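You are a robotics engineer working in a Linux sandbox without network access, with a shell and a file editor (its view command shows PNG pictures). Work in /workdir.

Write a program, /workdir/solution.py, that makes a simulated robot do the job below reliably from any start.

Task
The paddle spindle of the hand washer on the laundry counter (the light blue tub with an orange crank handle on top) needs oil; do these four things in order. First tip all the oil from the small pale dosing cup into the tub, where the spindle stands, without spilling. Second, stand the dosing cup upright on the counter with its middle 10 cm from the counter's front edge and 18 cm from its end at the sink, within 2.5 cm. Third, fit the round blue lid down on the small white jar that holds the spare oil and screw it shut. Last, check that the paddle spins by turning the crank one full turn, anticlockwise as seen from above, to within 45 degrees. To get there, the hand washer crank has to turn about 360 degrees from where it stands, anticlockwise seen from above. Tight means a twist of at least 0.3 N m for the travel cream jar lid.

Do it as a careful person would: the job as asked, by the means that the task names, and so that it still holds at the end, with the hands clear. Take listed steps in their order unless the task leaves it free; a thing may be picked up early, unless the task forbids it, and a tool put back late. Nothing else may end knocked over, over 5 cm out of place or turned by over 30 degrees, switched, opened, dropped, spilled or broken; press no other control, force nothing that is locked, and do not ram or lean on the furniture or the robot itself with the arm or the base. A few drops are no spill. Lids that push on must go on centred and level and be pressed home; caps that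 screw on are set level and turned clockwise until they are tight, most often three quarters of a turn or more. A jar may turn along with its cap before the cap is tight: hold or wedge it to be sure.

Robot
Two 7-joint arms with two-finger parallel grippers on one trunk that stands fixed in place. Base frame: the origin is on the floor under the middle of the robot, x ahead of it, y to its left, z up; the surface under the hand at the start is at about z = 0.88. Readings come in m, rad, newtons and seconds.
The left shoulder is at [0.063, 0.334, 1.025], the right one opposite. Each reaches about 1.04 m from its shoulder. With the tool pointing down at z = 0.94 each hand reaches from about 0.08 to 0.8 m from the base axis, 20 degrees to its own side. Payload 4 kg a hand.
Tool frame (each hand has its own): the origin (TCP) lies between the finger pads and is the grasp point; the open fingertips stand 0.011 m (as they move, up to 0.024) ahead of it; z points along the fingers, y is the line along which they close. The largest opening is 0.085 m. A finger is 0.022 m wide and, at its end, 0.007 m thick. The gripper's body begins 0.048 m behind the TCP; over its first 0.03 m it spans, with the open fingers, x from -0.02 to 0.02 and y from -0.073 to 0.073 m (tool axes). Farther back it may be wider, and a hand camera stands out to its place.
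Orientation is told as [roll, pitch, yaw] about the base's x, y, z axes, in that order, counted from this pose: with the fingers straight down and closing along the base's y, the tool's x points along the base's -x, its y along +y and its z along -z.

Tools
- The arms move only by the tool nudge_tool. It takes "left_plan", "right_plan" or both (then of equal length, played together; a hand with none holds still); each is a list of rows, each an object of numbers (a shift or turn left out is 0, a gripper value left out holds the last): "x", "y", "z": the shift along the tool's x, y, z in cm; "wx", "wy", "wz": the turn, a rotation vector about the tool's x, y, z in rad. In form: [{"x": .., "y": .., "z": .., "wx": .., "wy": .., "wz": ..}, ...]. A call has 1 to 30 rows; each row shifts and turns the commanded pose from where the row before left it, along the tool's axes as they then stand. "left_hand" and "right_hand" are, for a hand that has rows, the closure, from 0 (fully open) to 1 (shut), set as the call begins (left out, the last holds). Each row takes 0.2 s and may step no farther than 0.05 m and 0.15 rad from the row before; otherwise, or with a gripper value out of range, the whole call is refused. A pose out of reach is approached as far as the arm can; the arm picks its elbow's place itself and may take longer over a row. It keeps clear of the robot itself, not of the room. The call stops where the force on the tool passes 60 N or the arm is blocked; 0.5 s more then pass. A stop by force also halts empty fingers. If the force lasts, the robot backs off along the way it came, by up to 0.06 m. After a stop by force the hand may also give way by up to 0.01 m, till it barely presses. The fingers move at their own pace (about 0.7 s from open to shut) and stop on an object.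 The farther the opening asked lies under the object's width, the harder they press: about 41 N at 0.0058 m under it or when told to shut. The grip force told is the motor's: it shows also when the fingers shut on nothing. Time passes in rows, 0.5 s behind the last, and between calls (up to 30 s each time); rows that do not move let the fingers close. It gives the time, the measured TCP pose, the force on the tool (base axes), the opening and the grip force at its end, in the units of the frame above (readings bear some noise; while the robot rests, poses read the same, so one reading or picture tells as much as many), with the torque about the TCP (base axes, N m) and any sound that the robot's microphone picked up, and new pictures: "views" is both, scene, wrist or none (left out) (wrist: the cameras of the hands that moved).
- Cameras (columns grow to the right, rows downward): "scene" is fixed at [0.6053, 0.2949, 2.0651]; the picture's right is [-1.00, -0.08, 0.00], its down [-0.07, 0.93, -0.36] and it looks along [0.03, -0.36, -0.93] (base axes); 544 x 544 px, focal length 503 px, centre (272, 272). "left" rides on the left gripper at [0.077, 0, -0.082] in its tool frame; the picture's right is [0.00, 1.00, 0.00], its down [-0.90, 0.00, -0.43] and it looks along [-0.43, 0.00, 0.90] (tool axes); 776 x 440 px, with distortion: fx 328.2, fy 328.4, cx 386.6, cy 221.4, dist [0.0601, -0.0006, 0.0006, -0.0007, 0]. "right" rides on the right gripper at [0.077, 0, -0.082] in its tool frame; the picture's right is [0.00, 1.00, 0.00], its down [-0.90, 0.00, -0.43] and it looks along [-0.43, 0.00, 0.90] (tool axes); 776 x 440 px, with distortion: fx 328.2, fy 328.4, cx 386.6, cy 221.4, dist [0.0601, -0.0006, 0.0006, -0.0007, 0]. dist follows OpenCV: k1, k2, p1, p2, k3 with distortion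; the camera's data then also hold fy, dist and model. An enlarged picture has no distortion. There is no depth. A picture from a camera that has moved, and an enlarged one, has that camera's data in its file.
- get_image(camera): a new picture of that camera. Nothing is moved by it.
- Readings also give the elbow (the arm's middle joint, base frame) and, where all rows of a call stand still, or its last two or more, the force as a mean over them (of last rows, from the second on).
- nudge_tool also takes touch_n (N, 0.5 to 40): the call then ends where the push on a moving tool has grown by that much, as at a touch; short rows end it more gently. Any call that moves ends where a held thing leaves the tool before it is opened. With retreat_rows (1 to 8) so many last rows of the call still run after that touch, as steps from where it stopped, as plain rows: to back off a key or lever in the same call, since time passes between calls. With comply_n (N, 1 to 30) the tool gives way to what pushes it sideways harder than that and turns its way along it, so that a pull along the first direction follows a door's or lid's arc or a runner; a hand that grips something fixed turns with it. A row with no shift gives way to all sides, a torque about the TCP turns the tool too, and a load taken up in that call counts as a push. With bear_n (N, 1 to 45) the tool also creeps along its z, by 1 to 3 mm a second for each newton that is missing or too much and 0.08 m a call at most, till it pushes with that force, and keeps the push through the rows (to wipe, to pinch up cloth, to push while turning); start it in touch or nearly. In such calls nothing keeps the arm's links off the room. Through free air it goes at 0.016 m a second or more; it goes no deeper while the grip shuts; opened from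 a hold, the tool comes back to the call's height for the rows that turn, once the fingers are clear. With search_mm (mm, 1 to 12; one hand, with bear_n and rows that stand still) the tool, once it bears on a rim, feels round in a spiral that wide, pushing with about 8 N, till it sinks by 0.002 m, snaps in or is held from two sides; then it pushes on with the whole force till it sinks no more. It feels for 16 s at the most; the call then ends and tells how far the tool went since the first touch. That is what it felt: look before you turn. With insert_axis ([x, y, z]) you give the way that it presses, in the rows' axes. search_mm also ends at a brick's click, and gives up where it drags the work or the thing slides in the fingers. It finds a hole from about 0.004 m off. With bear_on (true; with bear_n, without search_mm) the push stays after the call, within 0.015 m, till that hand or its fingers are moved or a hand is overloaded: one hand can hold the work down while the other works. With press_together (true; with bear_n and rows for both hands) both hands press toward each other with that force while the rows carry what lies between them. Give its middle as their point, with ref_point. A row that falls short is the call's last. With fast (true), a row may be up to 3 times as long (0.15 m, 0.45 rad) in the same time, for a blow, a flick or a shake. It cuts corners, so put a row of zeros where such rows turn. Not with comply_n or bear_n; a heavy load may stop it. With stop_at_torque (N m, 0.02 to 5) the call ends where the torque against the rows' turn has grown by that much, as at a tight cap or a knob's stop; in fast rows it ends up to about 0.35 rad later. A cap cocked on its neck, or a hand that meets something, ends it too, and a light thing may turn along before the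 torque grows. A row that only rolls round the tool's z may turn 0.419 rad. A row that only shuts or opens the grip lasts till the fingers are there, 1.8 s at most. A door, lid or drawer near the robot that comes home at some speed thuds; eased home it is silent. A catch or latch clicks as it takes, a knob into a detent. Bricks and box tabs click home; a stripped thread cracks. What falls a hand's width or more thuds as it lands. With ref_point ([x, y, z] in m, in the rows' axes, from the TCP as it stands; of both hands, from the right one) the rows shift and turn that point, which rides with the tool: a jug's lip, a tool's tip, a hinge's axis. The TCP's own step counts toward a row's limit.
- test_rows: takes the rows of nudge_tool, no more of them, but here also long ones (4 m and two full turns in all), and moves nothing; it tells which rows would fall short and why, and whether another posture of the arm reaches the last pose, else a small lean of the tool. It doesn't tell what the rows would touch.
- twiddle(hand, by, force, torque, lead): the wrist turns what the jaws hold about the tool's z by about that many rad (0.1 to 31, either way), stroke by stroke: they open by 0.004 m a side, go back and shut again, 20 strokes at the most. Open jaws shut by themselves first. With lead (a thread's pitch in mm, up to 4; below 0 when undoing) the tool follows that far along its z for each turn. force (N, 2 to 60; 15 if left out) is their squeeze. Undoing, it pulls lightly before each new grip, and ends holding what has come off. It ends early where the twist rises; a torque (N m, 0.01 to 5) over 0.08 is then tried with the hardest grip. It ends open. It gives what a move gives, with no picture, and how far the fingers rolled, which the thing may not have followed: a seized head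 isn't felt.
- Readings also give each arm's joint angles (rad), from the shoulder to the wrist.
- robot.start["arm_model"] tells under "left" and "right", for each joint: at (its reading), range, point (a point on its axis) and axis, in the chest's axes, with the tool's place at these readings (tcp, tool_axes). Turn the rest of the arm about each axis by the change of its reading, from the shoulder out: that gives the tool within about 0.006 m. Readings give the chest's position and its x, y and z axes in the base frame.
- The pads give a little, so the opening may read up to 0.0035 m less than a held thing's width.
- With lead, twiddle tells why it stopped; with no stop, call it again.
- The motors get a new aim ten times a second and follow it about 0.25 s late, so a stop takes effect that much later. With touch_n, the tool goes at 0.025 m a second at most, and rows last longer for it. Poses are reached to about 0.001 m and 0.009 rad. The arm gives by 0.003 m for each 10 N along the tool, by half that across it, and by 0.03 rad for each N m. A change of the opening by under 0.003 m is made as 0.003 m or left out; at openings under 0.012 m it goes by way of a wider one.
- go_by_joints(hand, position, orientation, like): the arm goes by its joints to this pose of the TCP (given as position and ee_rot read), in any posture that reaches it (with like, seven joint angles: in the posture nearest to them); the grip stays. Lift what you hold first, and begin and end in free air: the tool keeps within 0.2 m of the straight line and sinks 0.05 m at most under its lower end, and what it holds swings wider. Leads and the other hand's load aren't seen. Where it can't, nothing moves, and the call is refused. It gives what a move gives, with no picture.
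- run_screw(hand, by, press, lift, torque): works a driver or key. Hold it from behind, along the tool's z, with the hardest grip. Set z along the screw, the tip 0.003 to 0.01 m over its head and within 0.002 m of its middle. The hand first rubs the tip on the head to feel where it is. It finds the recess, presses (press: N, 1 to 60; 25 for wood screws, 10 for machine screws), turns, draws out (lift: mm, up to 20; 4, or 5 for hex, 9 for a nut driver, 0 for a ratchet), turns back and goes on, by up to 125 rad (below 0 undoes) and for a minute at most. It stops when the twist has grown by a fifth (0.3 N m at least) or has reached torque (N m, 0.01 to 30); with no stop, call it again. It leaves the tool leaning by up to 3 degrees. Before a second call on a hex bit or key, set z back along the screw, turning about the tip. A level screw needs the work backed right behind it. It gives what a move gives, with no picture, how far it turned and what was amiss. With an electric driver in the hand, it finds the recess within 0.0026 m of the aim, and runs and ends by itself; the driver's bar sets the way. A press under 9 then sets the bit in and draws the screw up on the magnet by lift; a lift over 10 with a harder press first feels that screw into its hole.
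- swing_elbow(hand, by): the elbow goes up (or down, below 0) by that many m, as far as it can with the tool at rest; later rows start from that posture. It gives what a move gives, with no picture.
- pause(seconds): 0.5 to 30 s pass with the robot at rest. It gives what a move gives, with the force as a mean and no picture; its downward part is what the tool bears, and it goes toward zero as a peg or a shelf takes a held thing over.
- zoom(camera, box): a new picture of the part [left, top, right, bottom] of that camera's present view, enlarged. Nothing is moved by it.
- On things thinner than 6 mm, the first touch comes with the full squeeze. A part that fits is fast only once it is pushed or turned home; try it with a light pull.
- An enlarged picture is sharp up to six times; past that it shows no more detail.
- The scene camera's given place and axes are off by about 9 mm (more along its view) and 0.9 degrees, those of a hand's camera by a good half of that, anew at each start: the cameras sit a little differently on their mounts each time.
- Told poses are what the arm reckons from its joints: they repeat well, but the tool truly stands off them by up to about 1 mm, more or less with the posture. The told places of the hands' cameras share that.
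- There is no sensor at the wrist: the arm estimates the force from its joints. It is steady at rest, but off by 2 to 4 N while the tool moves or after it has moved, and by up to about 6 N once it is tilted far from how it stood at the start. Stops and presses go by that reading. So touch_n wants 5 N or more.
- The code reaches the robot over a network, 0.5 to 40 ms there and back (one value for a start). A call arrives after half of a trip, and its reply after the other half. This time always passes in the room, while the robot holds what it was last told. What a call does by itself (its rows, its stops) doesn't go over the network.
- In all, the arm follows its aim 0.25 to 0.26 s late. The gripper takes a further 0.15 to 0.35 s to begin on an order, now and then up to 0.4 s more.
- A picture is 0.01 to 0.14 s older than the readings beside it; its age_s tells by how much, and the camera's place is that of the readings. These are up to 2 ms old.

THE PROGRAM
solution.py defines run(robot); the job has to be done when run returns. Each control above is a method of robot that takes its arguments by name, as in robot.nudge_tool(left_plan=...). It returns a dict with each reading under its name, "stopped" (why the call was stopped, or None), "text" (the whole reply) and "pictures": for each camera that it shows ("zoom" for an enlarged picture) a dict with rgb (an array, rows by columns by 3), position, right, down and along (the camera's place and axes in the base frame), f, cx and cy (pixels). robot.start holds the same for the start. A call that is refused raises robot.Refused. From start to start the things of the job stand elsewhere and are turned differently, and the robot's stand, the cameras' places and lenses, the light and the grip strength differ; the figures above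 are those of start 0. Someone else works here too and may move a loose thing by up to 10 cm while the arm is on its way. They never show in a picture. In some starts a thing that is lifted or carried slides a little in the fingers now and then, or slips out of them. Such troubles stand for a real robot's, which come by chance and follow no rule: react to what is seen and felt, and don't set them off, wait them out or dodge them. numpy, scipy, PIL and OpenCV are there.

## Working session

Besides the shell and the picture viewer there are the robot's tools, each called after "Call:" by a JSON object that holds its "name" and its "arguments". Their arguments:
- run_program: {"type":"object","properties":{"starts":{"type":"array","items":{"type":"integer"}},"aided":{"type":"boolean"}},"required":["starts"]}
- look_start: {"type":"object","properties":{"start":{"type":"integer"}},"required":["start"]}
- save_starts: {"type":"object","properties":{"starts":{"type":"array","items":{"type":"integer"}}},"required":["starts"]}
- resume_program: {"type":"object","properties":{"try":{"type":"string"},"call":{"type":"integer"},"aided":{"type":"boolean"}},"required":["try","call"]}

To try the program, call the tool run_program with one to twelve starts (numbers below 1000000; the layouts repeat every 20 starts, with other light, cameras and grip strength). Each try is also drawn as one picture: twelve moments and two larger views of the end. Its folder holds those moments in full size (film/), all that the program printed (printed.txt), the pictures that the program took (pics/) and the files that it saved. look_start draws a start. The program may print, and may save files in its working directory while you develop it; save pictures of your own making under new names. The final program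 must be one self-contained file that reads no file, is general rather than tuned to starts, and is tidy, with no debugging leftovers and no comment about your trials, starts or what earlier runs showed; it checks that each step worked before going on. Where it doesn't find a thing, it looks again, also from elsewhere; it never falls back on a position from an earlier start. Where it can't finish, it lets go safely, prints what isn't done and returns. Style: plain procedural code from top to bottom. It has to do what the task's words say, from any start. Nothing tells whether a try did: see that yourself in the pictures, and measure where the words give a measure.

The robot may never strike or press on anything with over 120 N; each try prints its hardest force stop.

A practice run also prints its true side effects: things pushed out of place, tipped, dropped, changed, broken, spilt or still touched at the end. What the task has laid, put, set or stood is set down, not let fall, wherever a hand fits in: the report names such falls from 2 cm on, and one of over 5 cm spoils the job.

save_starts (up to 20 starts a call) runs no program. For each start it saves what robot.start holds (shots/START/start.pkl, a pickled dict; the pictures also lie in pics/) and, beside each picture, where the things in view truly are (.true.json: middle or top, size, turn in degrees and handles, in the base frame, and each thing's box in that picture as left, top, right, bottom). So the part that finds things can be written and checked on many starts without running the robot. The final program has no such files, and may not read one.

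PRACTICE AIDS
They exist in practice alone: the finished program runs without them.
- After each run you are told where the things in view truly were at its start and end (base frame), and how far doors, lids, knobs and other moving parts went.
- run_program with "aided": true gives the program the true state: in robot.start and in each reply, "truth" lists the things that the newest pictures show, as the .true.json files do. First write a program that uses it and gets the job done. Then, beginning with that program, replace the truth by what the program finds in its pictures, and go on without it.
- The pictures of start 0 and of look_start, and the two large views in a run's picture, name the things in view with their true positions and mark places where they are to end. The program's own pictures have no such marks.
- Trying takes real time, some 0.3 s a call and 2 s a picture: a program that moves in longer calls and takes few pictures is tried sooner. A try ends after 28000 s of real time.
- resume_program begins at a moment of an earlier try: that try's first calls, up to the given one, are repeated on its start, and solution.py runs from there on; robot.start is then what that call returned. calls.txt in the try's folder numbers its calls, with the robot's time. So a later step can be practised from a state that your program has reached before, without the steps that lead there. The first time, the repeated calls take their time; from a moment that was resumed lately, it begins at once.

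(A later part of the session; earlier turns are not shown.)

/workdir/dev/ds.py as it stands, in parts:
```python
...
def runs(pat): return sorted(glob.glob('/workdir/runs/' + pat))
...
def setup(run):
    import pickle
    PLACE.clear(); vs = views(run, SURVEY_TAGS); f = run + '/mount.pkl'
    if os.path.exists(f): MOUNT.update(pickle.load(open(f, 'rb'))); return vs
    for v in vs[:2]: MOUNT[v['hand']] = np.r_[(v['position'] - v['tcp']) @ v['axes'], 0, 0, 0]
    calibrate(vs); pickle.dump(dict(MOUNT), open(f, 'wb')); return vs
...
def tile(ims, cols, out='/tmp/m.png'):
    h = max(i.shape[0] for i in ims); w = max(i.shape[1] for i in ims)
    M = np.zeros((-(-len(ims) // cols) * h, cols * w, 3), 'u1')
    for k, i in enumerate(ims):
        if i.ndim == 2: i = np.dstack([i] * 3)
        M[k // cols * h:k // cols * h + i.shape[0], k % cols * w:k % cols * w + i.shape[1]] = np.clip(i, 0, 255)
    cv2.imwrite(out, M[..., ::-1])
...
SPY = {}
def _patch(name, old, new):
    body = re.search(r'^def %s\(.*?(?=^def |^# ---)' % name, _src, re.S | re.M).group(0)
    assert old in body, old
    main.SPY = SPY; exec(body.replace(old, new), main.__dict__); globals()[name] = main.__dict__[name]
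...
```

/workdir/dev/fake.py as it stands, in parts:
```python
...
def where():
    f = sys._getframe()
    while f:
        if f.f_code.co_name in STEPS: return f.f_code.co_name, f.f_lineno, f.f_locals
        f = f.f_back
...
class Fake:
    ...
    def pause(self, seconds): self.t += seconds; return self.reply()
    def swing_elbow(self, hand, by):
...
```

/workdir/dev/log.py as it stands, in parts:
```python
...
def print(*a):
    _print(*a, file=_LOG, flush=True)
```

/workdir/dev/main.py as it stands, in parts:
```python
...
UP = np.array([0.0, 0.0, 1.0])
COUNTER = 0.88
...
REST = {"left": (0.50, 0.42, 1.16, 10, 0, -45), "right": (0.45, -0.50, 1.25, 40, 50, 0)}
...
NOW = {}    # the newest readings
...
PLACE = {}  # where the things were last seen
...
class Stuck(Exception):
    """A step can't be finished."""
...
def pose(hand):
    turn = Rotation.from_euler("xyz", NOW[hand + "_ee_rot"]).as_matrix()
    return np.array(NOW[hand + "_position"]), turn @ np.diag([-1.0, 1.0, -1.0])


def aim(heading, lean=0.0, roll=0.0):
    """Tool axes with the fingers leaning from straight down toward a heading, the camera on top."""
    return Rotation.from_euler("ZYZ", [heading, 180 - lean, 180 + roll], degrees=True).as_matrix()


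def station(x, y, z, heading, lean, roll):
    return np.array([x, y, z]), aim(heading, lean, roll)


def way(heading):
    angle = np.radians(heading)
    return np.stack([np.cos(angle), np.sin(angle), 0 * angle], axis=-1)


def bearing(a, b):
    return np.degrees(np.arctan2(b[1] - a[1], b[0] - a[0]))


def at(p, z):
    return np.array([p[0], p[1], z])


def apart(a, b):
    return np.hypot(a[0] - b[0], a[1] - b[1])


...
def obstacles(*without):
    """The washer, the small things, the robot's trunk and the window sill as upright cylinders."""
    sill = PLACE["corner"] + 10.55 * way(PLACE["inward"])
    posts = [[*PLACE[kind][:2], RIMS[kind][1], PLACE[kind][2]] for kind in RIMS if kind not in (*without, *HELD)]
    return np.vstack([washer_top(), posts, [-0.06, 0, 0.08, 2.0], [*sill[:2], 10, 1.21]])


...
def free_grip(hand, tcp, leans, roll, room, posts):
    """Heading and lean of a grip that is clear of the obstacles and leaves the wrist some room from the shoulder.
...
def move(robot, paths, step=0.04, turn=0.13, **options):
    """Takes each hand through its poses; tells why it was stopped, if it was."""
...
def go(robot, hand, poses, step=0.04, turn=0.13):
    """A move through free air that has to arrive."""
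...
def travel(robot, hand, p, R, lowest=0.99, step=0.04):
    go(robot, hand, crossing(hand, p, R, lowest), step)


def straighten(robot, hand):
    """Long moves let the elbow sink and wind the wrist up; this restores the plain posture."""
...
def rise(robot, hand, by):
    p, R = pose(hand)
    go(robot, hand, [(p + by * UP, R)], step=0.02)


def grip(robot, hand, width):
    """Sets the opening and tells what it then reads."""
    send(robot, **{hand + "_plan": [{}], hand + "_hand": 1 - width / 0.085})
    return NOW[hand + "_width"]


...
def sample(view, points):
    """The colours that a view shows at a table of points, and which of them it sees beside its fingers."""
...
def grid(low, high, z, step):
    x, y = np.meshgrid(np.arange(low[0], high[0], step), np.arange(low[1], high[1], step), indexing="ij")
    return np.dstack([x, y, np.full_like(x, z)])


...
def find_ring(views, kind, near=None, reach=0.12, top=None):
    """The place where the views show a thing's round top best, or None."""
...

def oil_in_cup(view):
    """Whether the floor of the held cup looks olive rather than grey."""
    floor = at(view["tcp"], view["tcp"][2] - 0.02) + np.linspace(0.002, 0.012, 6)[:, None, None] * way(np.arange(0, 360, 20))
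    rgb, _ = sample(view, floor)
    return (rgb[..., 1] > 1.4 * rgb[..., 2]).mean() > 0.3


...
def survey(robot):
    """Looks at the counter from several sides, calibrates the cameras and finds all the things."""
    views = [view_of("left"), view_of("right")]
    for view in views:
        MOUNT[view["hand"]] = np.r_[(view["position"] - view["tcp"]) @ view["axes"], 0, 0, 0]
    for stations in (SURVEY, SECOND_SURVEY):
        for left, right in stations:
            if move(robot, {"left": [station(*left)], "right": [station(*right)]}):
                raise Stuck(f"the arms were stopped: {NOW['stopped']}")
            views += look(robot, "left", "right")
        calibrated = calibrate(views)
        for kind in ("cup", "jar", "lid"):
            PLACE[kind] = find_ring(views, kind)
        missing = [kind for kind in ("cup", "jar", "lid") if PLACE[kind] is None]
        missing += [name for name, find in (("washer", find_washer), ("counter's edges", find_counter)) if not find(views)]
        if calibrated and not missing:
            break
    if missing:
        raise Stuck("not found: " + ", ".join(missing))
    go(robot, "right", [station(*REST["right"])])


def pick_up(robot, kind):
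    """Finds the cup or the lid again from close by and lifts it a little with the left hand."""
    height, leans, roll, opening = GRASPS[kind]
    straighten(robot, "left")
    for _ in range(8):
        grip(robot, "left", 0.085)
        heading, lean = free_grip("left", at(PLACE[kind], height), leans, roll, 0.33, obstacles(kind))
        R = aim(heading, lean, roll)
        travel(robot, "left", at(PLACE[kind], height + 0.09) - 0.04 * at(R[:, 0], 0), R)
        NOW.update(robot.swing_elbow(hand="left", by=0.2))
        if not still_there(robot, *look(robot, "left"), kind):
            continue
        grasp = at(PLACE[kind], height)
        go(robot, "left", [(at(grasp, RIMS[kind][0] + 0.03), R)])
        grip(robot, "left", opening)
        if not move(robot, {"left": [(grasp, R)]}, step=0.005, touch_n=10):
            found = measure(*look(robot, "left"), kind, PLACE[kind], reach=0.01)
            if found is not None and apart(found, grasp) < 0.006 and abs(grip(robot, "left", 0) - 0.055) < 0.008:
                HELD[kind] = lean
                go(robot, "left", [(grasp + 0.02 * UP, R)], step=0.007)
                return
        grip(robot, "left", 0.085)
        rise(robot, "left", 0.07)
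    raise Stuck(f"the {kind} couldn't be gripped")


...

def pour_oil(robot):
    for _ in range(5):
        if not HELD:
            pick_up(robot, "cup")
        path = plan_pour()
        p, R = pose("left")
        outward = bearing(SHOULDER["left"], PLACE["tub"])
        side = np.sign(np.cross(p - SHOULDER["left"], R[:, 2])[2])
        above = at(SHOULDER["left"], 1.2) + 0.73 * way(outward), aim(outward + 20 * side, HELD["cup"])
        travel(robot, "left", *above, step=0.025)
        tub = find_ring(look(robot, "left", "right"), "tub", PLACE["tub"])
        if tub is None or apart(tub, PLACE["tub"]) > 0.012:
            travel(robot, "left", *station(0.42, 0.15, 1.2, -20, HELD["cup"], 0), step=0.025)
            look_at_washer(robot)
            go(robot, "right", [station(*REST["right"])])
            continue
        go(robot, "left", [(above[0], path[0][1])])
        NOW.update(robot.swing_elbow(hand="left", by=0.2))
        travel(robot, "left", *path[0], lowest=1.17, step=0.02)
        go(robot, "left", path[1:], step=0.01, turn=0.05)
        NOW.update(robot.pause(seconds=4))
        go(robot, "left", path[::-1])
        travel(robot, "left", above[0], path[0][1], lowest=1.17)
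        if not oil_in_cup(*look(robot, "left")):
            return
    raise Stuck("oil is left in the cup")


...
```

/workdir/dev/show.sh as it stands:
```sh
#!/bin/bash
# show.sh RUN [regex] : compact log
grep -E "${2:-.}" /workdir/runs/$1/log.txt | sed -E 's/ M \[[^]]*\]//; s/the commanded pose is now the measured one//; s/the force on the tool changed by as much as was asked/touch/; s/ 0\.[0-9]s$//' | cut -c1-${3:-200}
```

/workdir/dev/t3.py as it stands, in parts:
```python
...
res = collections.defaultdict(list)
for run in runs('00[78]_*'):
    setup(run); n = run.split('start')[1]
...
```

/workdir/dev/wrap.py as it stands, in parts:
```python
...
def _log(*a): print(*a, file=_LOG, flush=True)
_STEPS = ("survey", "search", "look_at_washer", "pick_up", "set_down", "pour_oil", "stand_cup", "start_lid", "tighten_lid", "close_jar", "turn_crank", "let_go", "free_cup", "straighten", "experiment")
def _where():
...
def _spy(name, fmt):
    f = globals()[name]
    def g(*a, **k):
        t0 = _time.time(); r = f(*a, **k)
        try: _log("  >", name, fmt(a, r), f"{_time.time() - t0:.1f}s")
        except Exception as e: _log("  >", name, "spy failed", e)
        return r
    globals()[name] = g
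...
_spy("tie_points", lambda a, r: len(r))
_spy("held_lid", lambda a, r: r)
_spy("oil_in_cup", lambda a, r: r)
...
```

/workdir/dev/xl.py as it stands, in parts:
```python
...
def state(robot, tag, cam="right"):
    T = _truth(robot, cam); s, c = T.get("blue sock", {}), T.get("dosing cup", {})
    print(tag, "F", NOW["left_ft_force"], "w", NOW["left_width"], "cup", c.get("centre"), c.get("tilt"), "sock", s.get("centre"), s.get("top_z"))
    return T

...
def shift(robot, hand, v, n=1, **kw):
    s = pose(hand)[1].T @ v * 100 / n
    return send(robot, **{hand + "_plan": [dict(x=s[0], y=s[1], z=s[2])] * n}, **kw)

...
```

```bash
cd /workdir/dev; cat > t4.py <<'EOF'
from ds import *
ims=[]
for run in runs('00[78]_*')+runs('020_*')+runs('021_*')+runs('023_*')+runs('024_*'):
    vs=setup(run); n=int(run.split('start')[1])
    if n%20 not in (2,4,8,9,11,14,15,18,19): continue
    cup=find_ring(vs,'cup')
    pts=grid(cup-0.1,cup+0.1,COUNTER+0.006,0.001)
    rgb,seen=map(np.array,zip(*(sample(v,pts) for v in vs)))
    sat=(rgb.max(-1)-rgb.min(-1))/(rgb.max(-1)+15)
    share=((sat>0.45)&seen).sum(0)/seen.sum(0).clip(1)
    med=np.nanmedian(np.where(seen[...,None],rgb,np.nan),0)
    r=np.linalg.norm(pts[...,:2]-cup[:2],axis=2)
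    print(n, len(vs), [round(float(np.sort(r[share>s])[20]),4) if (share>s).sum()>20 else None for s in (.15,.3,.5,.7)])
    a=np.ascontiguousarray(med[::-1,::-1].astype('u1')); cv2.putText(a,str(n),(5,15),0,.5,(255,255,0)); b=np.ascontiguousarray(np.dstack([share[::-1,::-1]*255]*3).astype('u1'))
    cv2.circle(b,(100,100),30,(255,0,0))
    ims+= [cv2.resize(a,None,fx=1.5,fy=1.5),cv2.resize(b,None,fx=1.5,fy=1.5)]
tile(ims,6)
EOF
python t4.py 2>&1 | grep -v Warn
```

```text
  med=np.nanmedian(np.where(seen[...,None],rgb,np.nan),0)
  a=np.ascontiguousarray(med[::-1,::-1].astype('u1')); cv2.putText(a,str(n),(5,15),0,.5,(255,255,0)); b=np.ascontiguousarray(np.dstack([share[::-1,::-1]*255]*3).astype('u1'))
2 10 [0.0071, 0.0851, 0.086, 0.0861]
8 10 [0.004, 0.0051, 0.0345, 0.0368]
15 11 [0.0022, 0.0073, 0.0252, 0.0261]
4 11 [0.0351, 0.0376, 0.038, 0.0383]
9 11 [0.0291, 0.0304, 0.0328, 0.0375]
11 1 [0.0922, 0.0922, 0.0922, 0.0922]
14 12 [0.0104, 0.0716, 0.0724, 0.073]
18 12 [0.1127, 0.1132, 0.1146, 0.1146]
38 12 [0.0991, 0.1138, 0.1143, 0.1146]
31 12 [0.0515, 0.0523, 0.053, 0.054]
39 12 [0.0022, 0.0058, 0.0313, 0.032]
```

View /tmp/m.png

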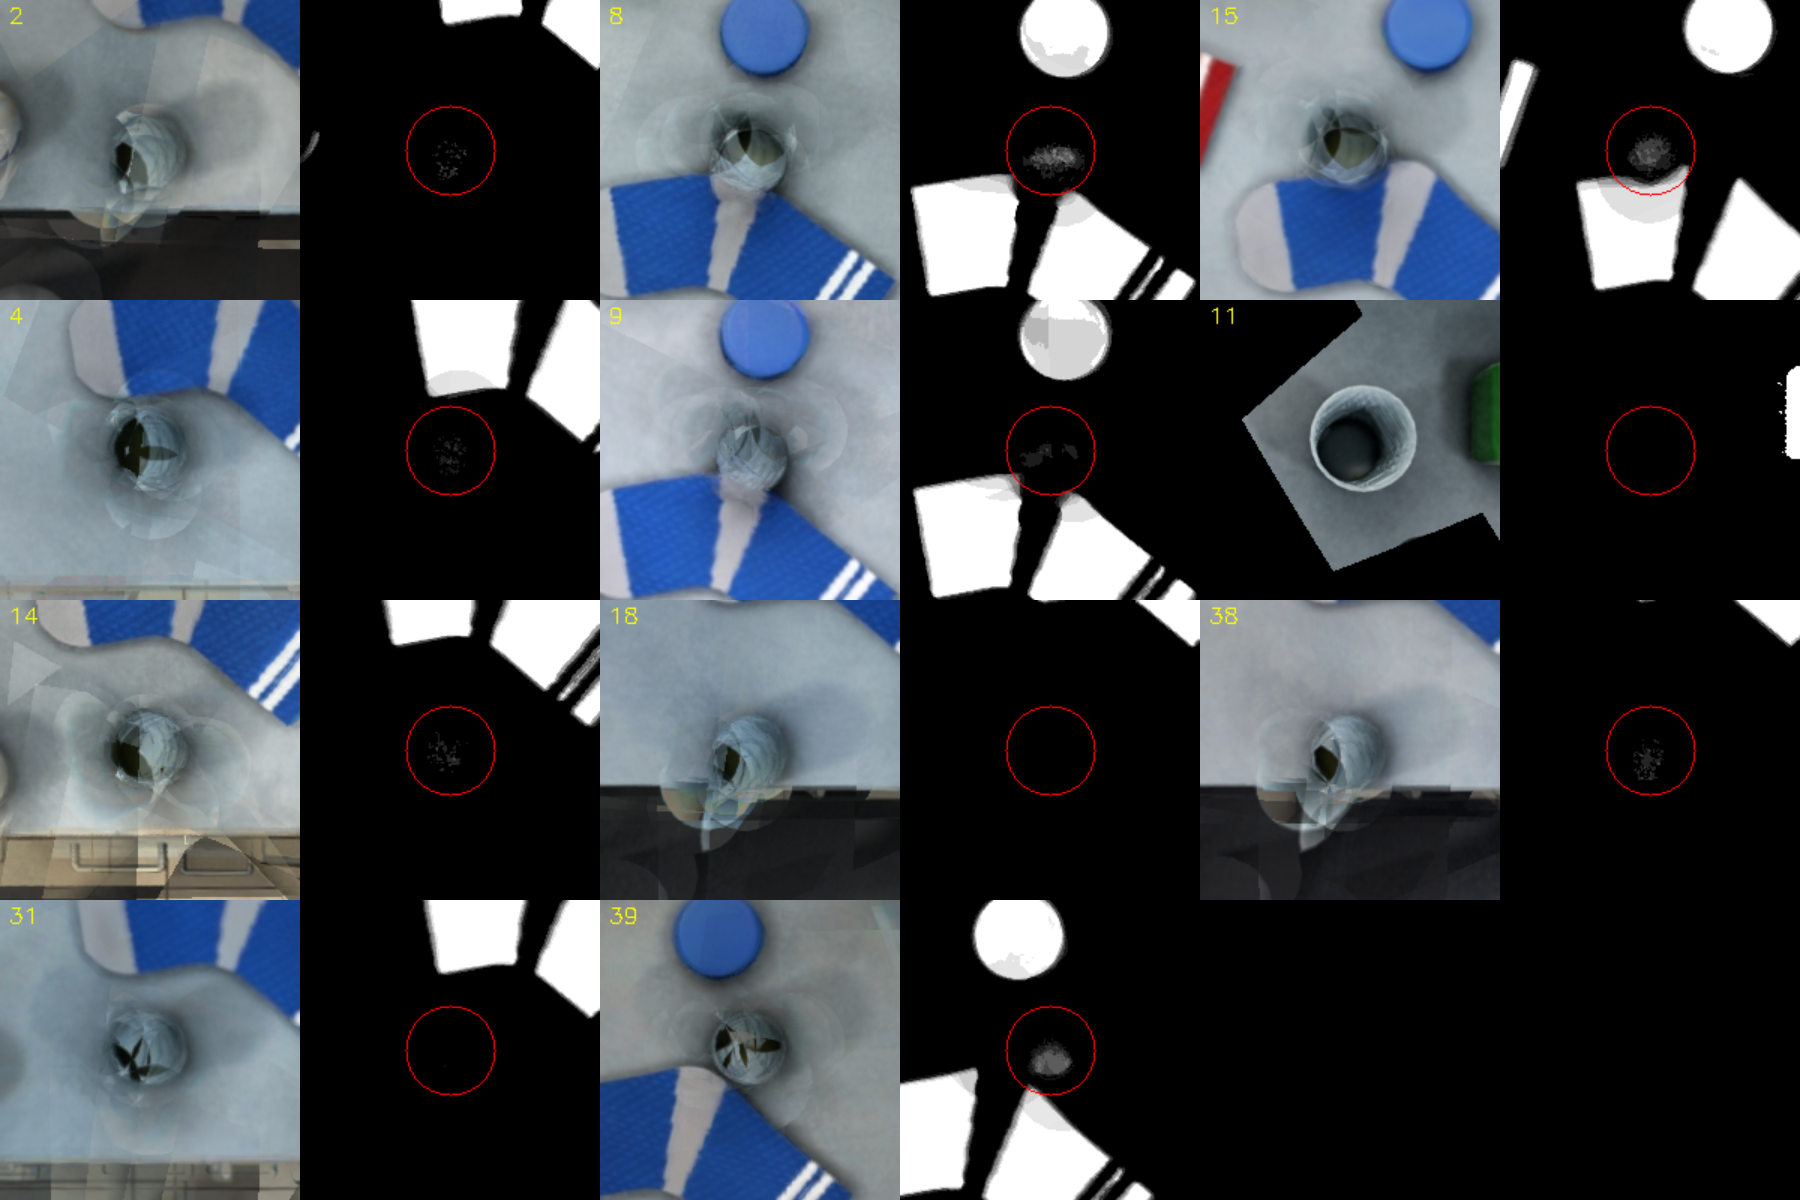

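```bash
cd /workdir/dev; cp main.py main_v2.py; python - <<'EOF'
s = open('main.py').read()
s = s.replace('''def oil_in_cup(view):''', '''def find_cloth(views):
    """The heading from a coloured cloth that lies against the cup's foot to the cup, or None."""
    cup = PLACE["cup"]
    points = grid(cup - 0.1, cup + 0.1, COUNTER + 0.006, 0.002)
    rgb, seen = map(np.array, zip(*(sample(view, points) for view in views)))
    coloured = (seen & (np.ptp(rgb, axis=3) > 0.45 * (rgb.max(3) + 15))).sum(0) > 0.6 * seen.sum(0)
    distance, to_lid = (np.linalg.norm(points[..., :2] - p[:2], axis=2) for p in (cup, PLACE["lid"]))
    cloth = (coloured & (distance > 0.02) & (to_lid > 0.04)).astype(np.uint8)
    cloth = cv2.morphologyEx(cloth, cv2.MORPH_CLOSE, cv2.getStructuringElement(cv2.MORPH_ELLIPSE, (25, 25))) > 0
    if (cloth & (distance < 0.034)).sum() < 5 or (cloth & (distance < 0.07)).sum() < 250:
        return None
    return bearing(points[cloth & (distance < 0.07)].mean(0), cup)


def oil_in_cup(view):''')
s = s.replace('''        raise Stuck("not found: " + ", ".join(missing))
''', '''        raise Stuck("not found: " + ", ".join(missing))
    PLACE["cloth"] = find_cloth(views)
''')
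s = s.replace('''def pick_up(robot, kind):''', '''def pick_up(robot, kind, side_grip=None):''')
s = s.replace('''        heading, lean = free_grip("left", at(PLACE[kind], height), leans, roll, 0.33, obstacles(kind))
''', '''        heading, lean = side_grip or free_grip("left", at(PLACE[kind], height), leans, roll, 0.33, obstacles(kind))
''')
s = s.replace('''def pour_oil(robot):
''', '''def pick_off_cloth(robot, away):
    """Picks up the cup from a cloth that may cling to its foot.

    The right fingers pin the cloth and the cup passes over them, which rolls the cloth off under its base.
    """
    side = 90 * np.sign(way(away)[0])
    pick_up(robot, "cup", (away - side, 45))
    p, R = pose("left")
    finger = aim(away + side * 0.85, 65)
    pin = at(PLACE["cup"], 0.895) - 0.062 * way(away) - 0.018 * finger[:, 2]
    waiting = pin + 0.1 * UP - 0.06 * way(away + side)
    grip(robot, "right", 0)
    straighten(robot, "right")
    travel(robot, "right", waiting, finger)
    NOW.update(robot.swing_elbow(hand="right", by=0.2))
    go(robot, "right", [(pin + 0.015 * UP, finger)], step=0.02)
    move(robot, {"right": [(pin - 0.015 * UP, finger)]}, step=0.002, touch_n=8)
    pin = pose("right")[0]
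    over = [(at(p, 0.952) - back * way(away), R) for back in (0.025, 0.13)]
    for depth in (0.008, 0.013, 0.018):
        move(robot, {"right": [(pin - depth * UP, finger)]}, step=0.004)
        move(robot, {"left": over}, step=0.005)
        NOW.update(robot.pause(seconds=0.5))
        clinging = np.dot(NOW["left_ft_force"], way(away)) > 7
        if not clinging:
            break
        move(robot, {"left": over[:1]}, step=0.01)
    rise(robot, "left", 0.04)
    go(robot, "right", [(pin + 0.015 * UP, finger), (waiting, finger)], step=0.02)
    grip(robot, "right", 0.085)
    travel(robot, "right", *station(*REST["right"]), lowest=1.1)
    if clinging:
        raise Stuck("the cloth clings to the cup")


def pour_oil(robot):
    if PLACE["cloth"] is not None:
        pick_off_cloth(robot, PLACE["cloth"])
''')
open('main.py','w').write(s)
w = open('wrap.py').read().replace('"free_cup"', '"pick_off_cloth"').replace('_spy("held_lid"', '_spy("find_cloth", lambda a, r: r)\n_spy("held_lid"')
open('wrap.py','w').write(w)
EOF
cat > t5.py <<'EOF'
from ds import *
_patch('find_cloth', "    if (cloth & (distance < 0.034))", "    SPY['c'] = np.round(np.sort(distance[cloth])[4:5],4), (cloth & (distance < 0.07)).sum()\n    if (cloth & (distance < 0.034))")
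for run in runs('00[78]_*')+runs('021_*')+runs('023_*')+runs('024_*'):
    vs=setup(run); n=int(run.split('start')[1])
    for k in ('cup','jar','lid'): PLACE[k]=find_ring(vs,k)
    print(n, find_cloth(vs), SPY['c'], end=' | ')
EOF
python t5.py
```

```text
Traceback (most recent call last):
  File "/workdir/dev/t5.py", line 2, in <module>
    _patch('find_cloth', "    if (cloth & (distance < 0.034))", "    SPY['c'] = np.round(np.sort(distance[cloth])[4:5],4), (cloth & (distance < 0.07)).sum()\n    if (cloth & (distance < 0.034))")
    ^^^^^^
NameError: name '_patch' is not defined
```

```bash
cd /workdir/dev; sed -i 's/^from ds import \*/from ds import *\nimport ds/; s/^_patch(/ds._patch(/; s/print(n, find_cloth(vs)/print(n, main.find_cloth(vs)/' t5.py; python t5.py
```

```text
17 None (array([0.1273]), np.int64(0)) | 2 None (array([0.086]), np.int64(0)) | 8 None (array([0.0354]), np.int64(852)) | 1 None (array([0.0946]), np.int64(0)) | 10 None (array([0.0978]), np.int64(0)) | 15 6.6928501718185975 (array([0.0244]), np.int64(1086)) | 3 None (array([0.0864]), np.int64(0)) | 4 None (array([0.0381]), np.int64(465)) | 5 None (array([0.0956]), np.int64(0)) | 6 None (array([], dtype=float64), np.int64(0)) | 7 None (array([0.1276]), np.int64(0)) | 9 None (array([0.0356]), np.int64(831)) | 13 None (array([0.0779]), np.int64(0)) | 14 None (array([0.0725]), np.int64(0)) | 18 None (array([0.1146]), np.int64(0)) | 3 None (array([0.0849]), np.int64(0)) | 38 None (array([0.1146]), np.int64(0)) | 26 None (array([], dtype=float64), np.int64(0)) | 31 None (array([0.0523]), np.int64(147)) | 33 None (array([0.0772]), np.int64(0)) | 36 None (array([0.1168]), np.int64(0)) | 39 -25.876594581800983 (array([0.0316]), np.int64(661)) | 
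```

```bash
cd /workdir/dev; python - <<'EOF'
s = open('main.py').read()
a = s.index('    distance, to_lid = (np.linalg.norm'); b = s.index('def oil_in_cup')
s = s[:a] + '''    cloth = points[cv2.medianBlur(coloured.astype(np.uint8), 3) > 0]
    cloth = cloth[(apart(cloth.T, cup) < 0.07) & (apart(cloth.T, cup) > 0.02) & (apart(cloth.T, PLACE["lid"]) > 0.04)]
    if len(cloth) < 250:
        return None
    outline = cv2.convexHull((cloth - cup)[:, :2].astype(np.float32))
    return bearing(cloth.mean(0), cup) if cv2.pointPolygonTest(outline, (0, 0), True) > -0.031 else None


''' + s[b:]
open('main.py','w').write(s)
EOF
cat > t5.py <<'EOF'
from ds import *
import ds
ds._patch('find_cloth', "    return bearing(", "    SPY['c'] = round(cv2.pointPolygonTest(outline, (0, 0), True),4), len(cloth)\n    return bearing(")
for run in runs('00[78]_*')+runs('021_*')+runs('023_*')+runs('024_*'):
    vs=setup(run); n=int(run.split('start')[1])
    for k in ('cup','jar','lid'): PLACE[k]=find_ring(vs,k)
    SPY['c']=''; print(n, main.find_cloth(vs), SPY['c'], end=' | ')
EOF
python t5.py
```

```text
17 None  | 2 None  | 8 -16.216622893898673 (-0.0254, 636) | 1 None  | 10 None  | 15 -8.40897042640894 (-0.0165, 777) | 3 None  | 4 None (-0.0347, 409) | 5 None  | 6 None  | 7 None  | 9 -17.547629635309473 (-0.0264, 601) | 13 None  | 14 None  | 18 None  | 3 None  | 38 None  | 26 None  | 31 None  | 33 None  | 36 None  | 39 -17.33066926466348 (-0.0297, 430) | 
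```

```bash
cd /workdir/dev; cat main.py wrap.py > ../solution.py
```

```text
(no output)
```

Call:
{"name": "run_program", "arguments": {"starts": [28], "aided": true}}

```text
start 28: the program ran to its end; ended at 116 s after 50 calls; force stops 0; side effects: dose cup tipped; spilled 12 ml or g; spilled 6 ml, which were soaked up; dose cup was dropped, not set down; something was spilt; picture: runs/036_start28/film.png
truly, at the start (base frame, m): dosing cup middle [0.498, 0.119, 0.911], turned 109.0 degrees; hand washer middle [0.655, -0.18, 0.98], turned -29.0 degrees; laundry counter top [0.428, 0.43, 0.88], turned -90.0 degrees; travel cream jar middle [0.423, 0.375, 0.903], turned -86.0 degrees; hand washer crank middle [0.642, -0.203, 1.028], turned to 0.0 degrees (shut 0.0, open 360.0); blue sock middle [0.429, 0.136, 0.883], its own corners [[0.477, 0.21, 0.883], [0.419, 0.235, 0.883], [0.354, 0.065, 0.883], [0.414, 0.022, 0.883]], 100% lying open; scouring sponge middle [0.4, -0.27, 0.896]; travel cream jar lid middle [0.58, 0.11, 0.886], turned 90.0 degrees
truly, at the end (base frame, m): dosing cup middle [0.517, 0.129, 0.905], turned 121.0 degrees; hand washer middle [0.655, -0.18, 0.98], turned -29.0 degrees; laundry counter top [0.428, 0.43, 0.88], turned -90.0 degrees; travel cream jar middle [0.423, 0.375, 0.903], turned -86.0 degrees; hand washer crank middle [0.642, -0.203, 1.028], turned to 0.0 degrees (shut 0.0, open 360.0); blue sock middle [0.444, 0.135, 0.884], its own corners [[0.461, 0.213, 0.883], [0.398, 0.221, 0.883], [0.41, 0.044, 0.883], [0.483, 0.032, 0.883]], 100% lying open; travel cream jar lid middle [0.63, 0.113, 0.886], turned 111.0 degrees; mould remover spray middle [0.83, 0.05, 1.015], turned -180.0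 degrees; red sock middle [0.536, 0.354, 0.883], its own corners [[0.557, 0.442, 0.883], [0.494, 0.444, 0.883], [0.486, 0.264, 0.883], [0.555, 0.239, 0.883]], 100% lying open; scrubbing brush middle [0.78, 0.217, 0.922], turned 95.0 degrees
truly, parts that move: hand washer crank turns from 0 (shut) to 360 (open) degrees: 0 at the start, 0 to 0 on the way, 0 at the end; tap spout turns from 0 (shut) to 60 (open) degrees: 0 at the start, 0 to 0 on the way, 0 at the end; top middle laundry counter drawer slides from 0 (shut) to 380 (open) mm: 0 at the start, 0 to 0 on the way, 0 at the end
Stopped: the left arm doesn't reach [0.47 0.12 0.99]. Not done: pour the oil into the tub; stand the cup at its place; screw the lid on the jar; turn the crank once.
Not put back: the cup slipped out of the fingers.
```

```bash
cd /workdir/dev; ./show.sh 036_start28 "." 290 | sed -n '/find_cloth/,$p' | tail -60
```

```text
19 pick_up:606 l t38.1 [0.5014, 0.1186, 0.9645] q [-0.1,0.6,-0.2,1.6,-0.7,1.2,2.1] F [-0.5, 0.8, 2.0] w 0.085 0.3 {left: 1, left_hand: 0.0} 
20 pick_up:607 l t40.9 [0.5027, 0.1181, 0.9102] q [-0.1,0.7,-0.2,1.6,-0.7,1.1,2.2] F [-1.4, 1.0, 1.8] w 0.085 0.1 {left: 11, touch_n: 10} 
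21 pick_up:608 l t41.6 [0.5028, 0.1181, 0.9106] q [-0.1,0.7,-0.2,1.6,-0.7,1.1,2.2] F [-1.4, 1.0, 1.8] w 0.085 0.1 {left: 1, views: wrist} 
  > find_ring cup [0.5019 0.1182 0.935 ] ERR [ 3.9 -0.8]
  > fit_ring cup [0.5016 0.1182 0.935 ] r 0.0285 fit 0.35 ERR [ 3.6 -0.8]
22 pick_up:609 l t43.5 [0.5027, 0.1182, 0.9106] q [-0.1,0.7,-0.2,1.6,-0.7,1.1,2.2] F [-1.5, 1.1, 1.8] w 0.0542 24.4 {left: 1, left_hand: 1.0} 
23 pick_up:611 l t44.6 [0.5025, 0.118, 0.93] q [-0.1,0.7,-0.2,1.6,-0.7,1.2,2.2] F [-1.3, 1.3, 2.4] w 0.0542 24.4 {left: 3} 
   MOVED dosing cup [0.502, 0.117, 0.911] -> [0.501, 0.117, 0.931] 3
24 pick_off_cloth:643 r t46.4 [0.4493, -0.5003, 1.2501] q [1.3,-0.8,1.2,1.4,0.2,1.3,0.8] F [-1.8, -2.1, 2.1] w 0.0 21.9 {right: 1, right_hand: 1.0} 
25 straighten:272 r t49.7 [0.5789, -0.2796, 1.2803] q [2.4,-0.3,1.9,1.1,0.4,1.4,-0.2] F [-0.3, -2.6, 1.9] w 0.0 21.7 {right: 14} 
26 straighten:276 l t56.2 [0.5026, 0.118, 0.9296] q [-0.1,0.7,-0.2,1.6,-0.7,1.2,2.2] F [-2.2, 0.2, 3.4] w 0.0542 24.9 {hand: right, position: [0.58, -0.28, 1.28], orientation: [0.0, 0.524, -3.037], like: [0.1, 0.2, 0.0, 1.1, 0.0, 1.3, 0.0]} 
26 straighten:276 r t56.2 [0.5803, -0.2802, 1.2802] q [0.1,0.2,0.0,1.0,-0.0,1.4,0.0] F [-1.7, -1.9, 2.2] w 0.0 21.4 {hand: right, position: [0.58, -0.28, 1.28], orientation: [0.0, 0.524, -3.037], like: [0.1, 0.2, 0.0, 1.1, 0.0, 1.3, 0.0]} 
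27 pick_off_cloth:645 r t61.2 [0.4183, 0.0643, 1.005] q [0.5,0.3,-0.1,2.4,-2.5,0.8,2.9] F [-3.5, -3.9, 1.7] w 0.0 21.4 {right: 17} 
28 pick_off_cloth:646 l t62.0 [0.5026, 0.118, 0.9296] q [-0.1,0.7,-0.2,1.6,-0.7,1.2,2.2] F [-1.9, 0.2, 2.8] w 0.0542 24.5 {hand: right, by: 0.2} right hand out of reach, approached as far as the arm can: row 1
28 pick_off_cloth:646 r t62.0 [0.4184, 0.0644, 1.0053] q [0.5,0.3,-0.1,2.4,-2.5,0.8,2.9] F [-3.5, -3.9, 1.4] w 0.0 21.6 {hand: right, by: 0.2} right hand out of reach, approached as far as the arm can: row 1
29 pick_off_cloth:647 r t63.8 [0.4334, 0.1214, 0.9176] q [0.9,0.7,0.3,2.3,-2.6,1.1,2.8] F [-3.3, -4.4, 1.9] w 0.0 21.4 {right: 6} 
30 pick_off_cloth:648 r t66.8 [0.4348, 0.121, 0.9027] q [1.1,0.8,0.5,2.3,-2.6,1.2,2.7] F [-3.6, -5.3, 5.0] w 0.0 22.2 {right: 16, touch_n: 8} stopped in row 12 (right hand): touch; the commanded pose now lies on the row's line, as far along as the tool g
31 pick_off_cloth:652 r t68.0 [0.4345, 0.1208, 0.9021] q [1.1,0.8,0.5,2.3,-2.6,1.2,2.7] F [-4.4, -4.9, 15.5] w 0.0 21.7 {right: 3} 
32 pick_off_cloth:653 l t74.1 [0.3847, 0.1529, 0.9515] q [-0.3,0.4,-0.2,2.0,-0.7,1.1,2.4] F [12.9, -1.8, -3.5] w 0.0523 24.1 {left: 28} 
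   MOVED dosing cup [0.501, 0.117, 0.93] -> [0.385, 0.149, 0.948] 4
   MOVED blue sock [0.44, 0.13, 0.884] -> [0.436, 0.14, 0.897] None
33 pick_off_cloth:654 l t75.1 [0.3847, 0.1529, 0.9515] q [-0.3,0.4,-0.2,2.0,-0.7,1.1,2.4] F [12.9, -1.8, -3.6] w 0.0523 23.9 {seconds: 0.5} 
33 pick_off_cloth:654 r t75.1 [0.4259, 0.1265, 0.9025] q [1.1,0.8,0.5,2.3,-2.6,1.2,2.7] F [-16.0, -3.3, 16.1] w 0.0 21.6 {seconds: 0.5} 
34 pick_off_cloth:658 l t77.7 [0.4708, 0.1231, 0.9508] q [-0.2,0.6,-0.2,1.7,-0.7,1.2,2.2] F [-1.0, 0.5, 0.0] w 0.0519 23.6 {left: 10} 
   MOVED dosing cup [0.385, 0.149, 0.948] -> [0.471, 0.12, 0.948] 1
   MOVED blue sock [0.436, 0.14, 0.897] -> [0.455, 0.131, 0.886] None
35 pick_off_cloth:652 r t79.2 [0.4349, 0.1213, 0.9013] q [1.1,0.8,0.5,2.3,-2.6,1.2,2.7] F [-9.4, -8.4, 32.1] w 0.0 21.9 {right: 4} 
36 pick_off_cloth:653 l t84.3 [0.3862, 0.1536, 0.9504] q [-0.3,0.4,-0.2,2.0,-0.7,1.1,2.4] F [15.9, -2.2, -5.7] w 0.0523 24.1 {left: 23} 
   MOVED dosing cup [0.47, 0.12, 0.948] -> [0.387, 0.15, 0.947] 5
   MOVED blue sock [0.455, 0.131, 0.886] -> [0.439, 0.141, 0.898] None
37 pick_off_cloth:654 l t85.4 [0.3862, 0.1537, 0.9505] q [-0.3,0.4,-0.2,2.0,-0.7,1.1,2.4] F [15.9, -2.3, -6.0] w 0.0523 24.3 {seconds: 0.5} 
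37 pick_off_cloth:654 r t85.4 [0.4295, 0.1262, 0.9014] q [1.1,0.8,0.5,2.3,-2.6,1.2,2.8] F [-14.4, -3.6, 30.9] w 0.0 22.1 {seconds: 0.5} 
38 pick_off_cloth:658 l t88.1 [0.4699, 0.1231, 0.9518] q [-0.2,0.6,-0.2,1.7,-0.7,1.2,2.2] F [-1.9, 0.1, 2.1] w 0.0523 23.8 {left: 10} 
   MOVED dosing cup [0.387, 0.15, 0.947] -> [0.47, 0.122, 0.948] 7
   MOVED blue sock [0.439, 0.141, 0.898] -> [0.456, 0.136, 0.886] None
39 pick_off_cloth:652 r t89.6 [0.4333, 0.1246, 0.9008] q [1.1,0.8,0.5,2.3,-2.6,1.2,2.7] F [-13.9, -4.4, 47.6] w 0.0 21.1 {right: 5} 
40 pick_off_cloth:653 l t94.7 [0.3878, 0.1533, 0.9503] q [-0.3,0.5,-0.2,2.0,-0.7,1.1,2.4] F [19.4, -6.0, -8.6] w 0.0523 25.1 {left: 23} 
   MOVED dosing cup [0.47, 0.122, 0.948] -> [0.389, 0.152, 0.946] 9
   MOVED blue sock [0.456, 0.136, 0.886] -> [0.442, 0.14, 0.898] None
41 pick_off_cloth:654 l t95.8 [0.3878, 0.1533, 0.9503] q [-0.3,0.5,-0.2,2.0,-0.7,1.1,2.4] F [19.3, -5.9, -8.6] w 0.0523 24.1 {seconds: 0.5} 
41 pick_off_cloth:654 r t95.8 [0.4328, 0.1248, 0.9009] q [1.1,0.8,0.5,2.3,-2.7,1.2,2.8] F [-16.0, -5.0, 47.6] w 0.0 21.6 {seconds: 0.5} 
42 pick_off_cloth:658 l t99.1 [0.4693, 0.1249, 0.9523] q [-0.2,0.6,-0.2,1.7,-0.7,1.2,2.2] F [-1.4, 1.6, 0.8] w 0.0523 24.6 {left: 10} 
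   MOVED dosing cup [0.389, 0.152, 0.946] -> [0.47, 0.123, 0.948] 7
   MOVED blue sock [0.442, 0.14, 0.898] -> [0.457, 0.137, 0.886] None
43 pick_off_cloth:659 l t100.2 [0.4665, 0.1258, 0.9804] q [-0.2,0.6,-0.2,1.6,-0.7,1.3,2.1] F [-3.0, 0.4, -22.1] w 0.0523 24.2 {left: 3} 
   MOVED dosing cup [0.47, 0.123, 0.948] -> [0.468, 0.124, 0.976] 7
   MOVED blue sock [0.457, 0.137, 0.886] -> [0.455, 0.137, 0.895] None
44 pick_off_cloth:659 l t100.9 [0.4681, 0.1284, 0.9864] q [-0.2,0.6,-0.2,1.6,-0.7,1.3,2.1] F [-2.6, 1.6, -33.5] w 0.053 26.5 {left: 1} 
45 pick_off_cloth:659 l t101.7 [0.4659, 0.1303, 0.9891] q [-0.2,0.6,-0.2,1.6,-0.7,1.3,2.1] F [-2.1, 1.1, -33.3] w 0.0534 26.4 {left: 1} 
  > free_grip 9 off 35 lean 45 clear 0.033
46 set_down:624 l t105.5 [0.5239, 0.0687, 1.0118] q [-0.5,0.6,-0.9,1.7,-0.4,0.8,1.5] F [-2.2, 0.3, -0.4] w 0.0 18.8 {left: 21} heard: thud, thud | stopped in row 5 (left hand): the held thing left the tool; 
   MOVED dosing cup [0.465, 0.126, 0.979] -> [0.536, 0.114, 0.905] 85
   MOVED blue sock [0.457, 0.136, 0.897] -> [0.474, 0.127, 0.885] None
   MOVED travel cream jar lid [0.58, 0.11, 0.886] -> [0.63, 0.113, 0.886] 0
47 let_go:847 l t107.8 [0.523, 0.0675, 1.0117] q [-0.5,0.6,-0.9,1.7,-0.4,0.8,1.5] F [-1.4, 0.5, 0.3] w 0.0846 0.0 {left: 1, left_hand: 0.0} 
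48 let_go:849 l t110.5 [0.5231, 0.0682, 1.2205] q [-0.4,0.5,-0.9,1.2,-0.4,1.3,1.2] F [-0.9, 2.0, 1.1] w 0.0846 0.0 {left: 11} 
49 let_go:847 r t112.2 [0.4466, 0.1184, 0.9004] q [1.1,0.8,0.5,2.3,-2.7,1.2,2.7] F [-4.9, -2.5, 3.0] w 0.085 0.0 {right: 1, right_hand: 0.0} 
   MOVED dosing cup [0.536, 0.114, 0.905] -> [0.517, 0.128, 0.905] 85
   MOVED blue sock [0.474, 0.127, 0.885] -> [0.444, 0.134, 0.884] None
50 let_go:849 r t116.0 [0.4459, 0.1211, 1.2061] q [1.1,0.1,0.5,1.9,-1.5,0.4,1.6] F [-0.8, -4.9, -31.3] w 0.0835 0.2 {right: 16} 
```

```bash
cd /workdir/dev; cat > x8.py <<'EOF'

def experiment(robot):
    NOW.update(robot.start)
    h = -16
    p, R = pose("left")
    move(robot, {"left": [(at(p, 0.952) - 0.025 * way(h), R), (at(p, 0.952) - 0.08 * way(h), R)]}, step=0.005)
    for k in range(12):
        shift(robot, "left", -0.008 * way(h) + (0.004 * UP if k > 3 else 0), 2)
        state(robot, f"on {k} {NOW['right_ft_force']}")
        if np.linalg.norm(NOW["left_ft_force"]) > 30 or NOW["stopped"]: break
EOF
cat main.py xl.py x8.py wrap.py > ../solution.py
```

```text
(no output)
```

Call:
{"name": "resume_program", "arguments": {"try": "036_start28", "call": 31, "aided": true}}

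```text
start 28: the program ran to its end; ended at 84 s after 25 calls; force stops 0; side effects: sock blue was pushed out of place; dose cup is still touched; sock blue is still touched; picture: runs/037_start28/film.png
truly, at the start (base frame, m): dosing cup middle [0.498, 0.119, 0.911], turned 109.0 degrees; hand washer middle [0.655, -0.18, 0.98], turned -29.0 degrees; laundry counter top [0.428, 0.43, 0.88], turned -90.0 degrees; travel cream jar middle [0.423, 0.375, 0.903], turned -86.0 degrees; hand washer crank middle [0.642, -0.203, 1.028], turned to 0.0 degrees (shut 0.0, open 360.0); blue sock middle [0.429, 0.136, 0.883], its own corners [[0.477, 0.21, 0.883], [0.419, 0.235, 0.883], [0.354, 0.065, 0.883], [0.414, 0.022, 0.883]], 100% lying open; scouring sponge middle [0.4, -0.27, 0.896]; travel cream jar lid middle [0.58, 0.11, 0.886], turned 90.0 degrees
truly, at the end (base frame, m): dosing cup middle [0.333, 0.164, 0.982], turned 114.0 degrees; hand washer middle [0.655, -0.18, 0.98], turned -29.0 degrees; laundry counter top [0.428, 0.43, 0.88], turned -90.0 degrees; travel cream jar middle [0.423, 0.375, 0.903], turned -86.0 degrees; hand washer crank middle [0.642, -0.203, 1.028], turned to 0.0 degrees (shut 0.0, open 360.0); blue sock middle [0.387, 0.155, 0.915], its own corners [[0.35, 0.219, 0.899], [0.389, 0.18, 0.882], [0.463, 0.116, 0.91], [0.417, 0.072, 0.948]], 65% lying open; travel cream jar lid middle [0.58, 0.11, 0.886], turned 90.0 degrees; laundry soap bar middle [0.66, 0.22, 0.893], turned 90.0 degrees; red sock middle [0.536, 0.354, 0.883], its own corners [[0.557, 0.442, 0.883], [0.494, 0.444, 0.883], [0.486, 0.264, 0.883], [0.555, 0.239, 0.883]], 100% lying open; scrubbing brush middle [0.78, 0.217, 0.922], turned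 95.0 degrees; top middle laundry counter drawer middle [0.447, 0.43, 0.671], slid to 0.0 (shut 0.0, open 0.38); scouring sponge middle [0.4, -0.27, 0.896]; mould remover spray middle [0.83, 0.05, 1.015], turned -180.0 degrees
truly, parts that move: hand washer crank turns from 0 (shut) to 360 (open) degrees: 0 at the start, 0 to 0 on the way, 0 at the end; tap spout turns from 0 (shut) to 60 (open) degrees: 0 at the start, 0 to 0 on the way, 0 at the end; top middle laundry counter drawer slides from 0 (shut) to 380 (open) mm: 0 at the start, 0 to 0 on the way, 0 at the end
on 0 [-8.4, -3.5, 15.9] F [5.0, -1.4, -7.0] w 0.0538 cup [0.419, 0.14, 0.951] 3 sock [0.438, 0.135, 0.89] 0.935
on 1 [-9.5, -3.6, 16.1] F [6.0, -1.8, -6.0] w 0.053 cup [0.414, 0.142, 0.95] 2 sock [0.437, 0.136, 0.891] 0.936
on 2 [-13.5, -1.5, 16.0] F [7.9, -1.8, -6.1] w 0.053 cup [0.407, 0.145, 0.95] 2 sock [0.436, 0.136, 0.892] 0.929
on 3 [-14.7, -3.0, 15.6] F [11.0, -2.2, -6.1] w 0.0526 cup [0.4, 0.147, 0.949] 3 sock [0.434, 0.137, 0.893] 0.928
on 4 [-17.5, -2.4, 16.0] F [15.5, -4.4, -11.0] w 0.0523 cup [0.395, 0.149, 0.95] 5 sock [0.432, 0.139, 0.894] 0.929
on 5 [-19.8, -0.6, 18.4] F [16.9, -3.1, -13.0] w 0.0523 cup [0.389, 0.152, 0.954] 6 sock [0.431, 0.141, 0.897] 0.933
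on 6 [-22.2, -1.0, 19.7] F [18.3, -5.0, -14.1] w 0.0523 cup [0.385, 0.155, 0.956] 6 sock [0.43, 0.142, 0.899] 0.937
on 7 [-9.4, -3.8, 13.5] F [-1.8, -0.9, 0.8] w 0.0526 cup [0.365, 0.155, 0.966] 5 sock [0.414, 0.15, 0.908] 0.947
on 8 [-9.5, -4.2, 13.6] F [-1.0, 0.3, 0.5] w 0.0526 cup [0.356, 0.157, 0.969] 5 sock [0.407, 0.151, 0.91] 0.951
on 9 [-9.3, -3.8, 13.4] F [-1.5, 0.5, 0.3] w 0.0526 cup [0.349, 0.16, 0.973] 5 sock [0.402, 0.153, 0.911] 0.955
on 10 [-9.3, -4.0, 13.2] F [-0.6, 1.6, 0.7] w 0.0526 cup [0.341, 0.162, 0.977] 5 sock [0.394, 0.153, 0.913] 0.959
on 11 [-9.7, -4.2, 13.5] F [-1.4, 1.0, 1.0] w 0.0526 cup [0.333, 0.164, 0.982] 5 sock [0.387, 0.155, 0.915] 0.964
```

```bash
cd /workdir/dev; cat > x8.py <<'EOF'

def experiment(robot):
    NOW.update(robot.start)
    h = -16
    p, R = pose("left"); p = at(p, 0.917)
    go(robot, "left", [(p, R)]); grip(robot, "left", 0)
    go(robot, "left", [(p + 0.02 * UP, R)], step=0.007)
    finger = aim(h + 76, 65)
    pin = at(p, 0.895) - 0.062 * way(h) - 0.018 * finger[:, 2]
    grip(robot, "right", 0)
    go(robot, "right", [station(0.45, -0.3, 1.25, 40, 40, 0), (pin + 0.1 * UP - 0.06 * way(h + 90), finger), (pin + 0.015 * UP, finger)])
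    move(robot, {"right": [(pin - 0.015 * UP, finger)]}, step=0.002, touch_n=8)
    shift(robot, "right", -0.008 * UP, 3)
    move(robot, {"left": [(at(p, 0.959) - 0.025 * way(h), R), (at(p, 0.959) - 0.08 * way(h), R)]}, step=0.005)
    for k in range(9):
        shift(robot, "left", -0.008 * way(h), 2)
        state(robot, f"on {k} {NOW['right_ft_force']}")
        if np.linalg.norm(NOW["left_ft_force"]) > 30 or NOW["stopped"]: break
    shift(robot, "right", 0.02 * UP, 3)
EOF
cat main.py xl.py x8.py wrap.py > ../solution.py
```

```text
(no output)
```

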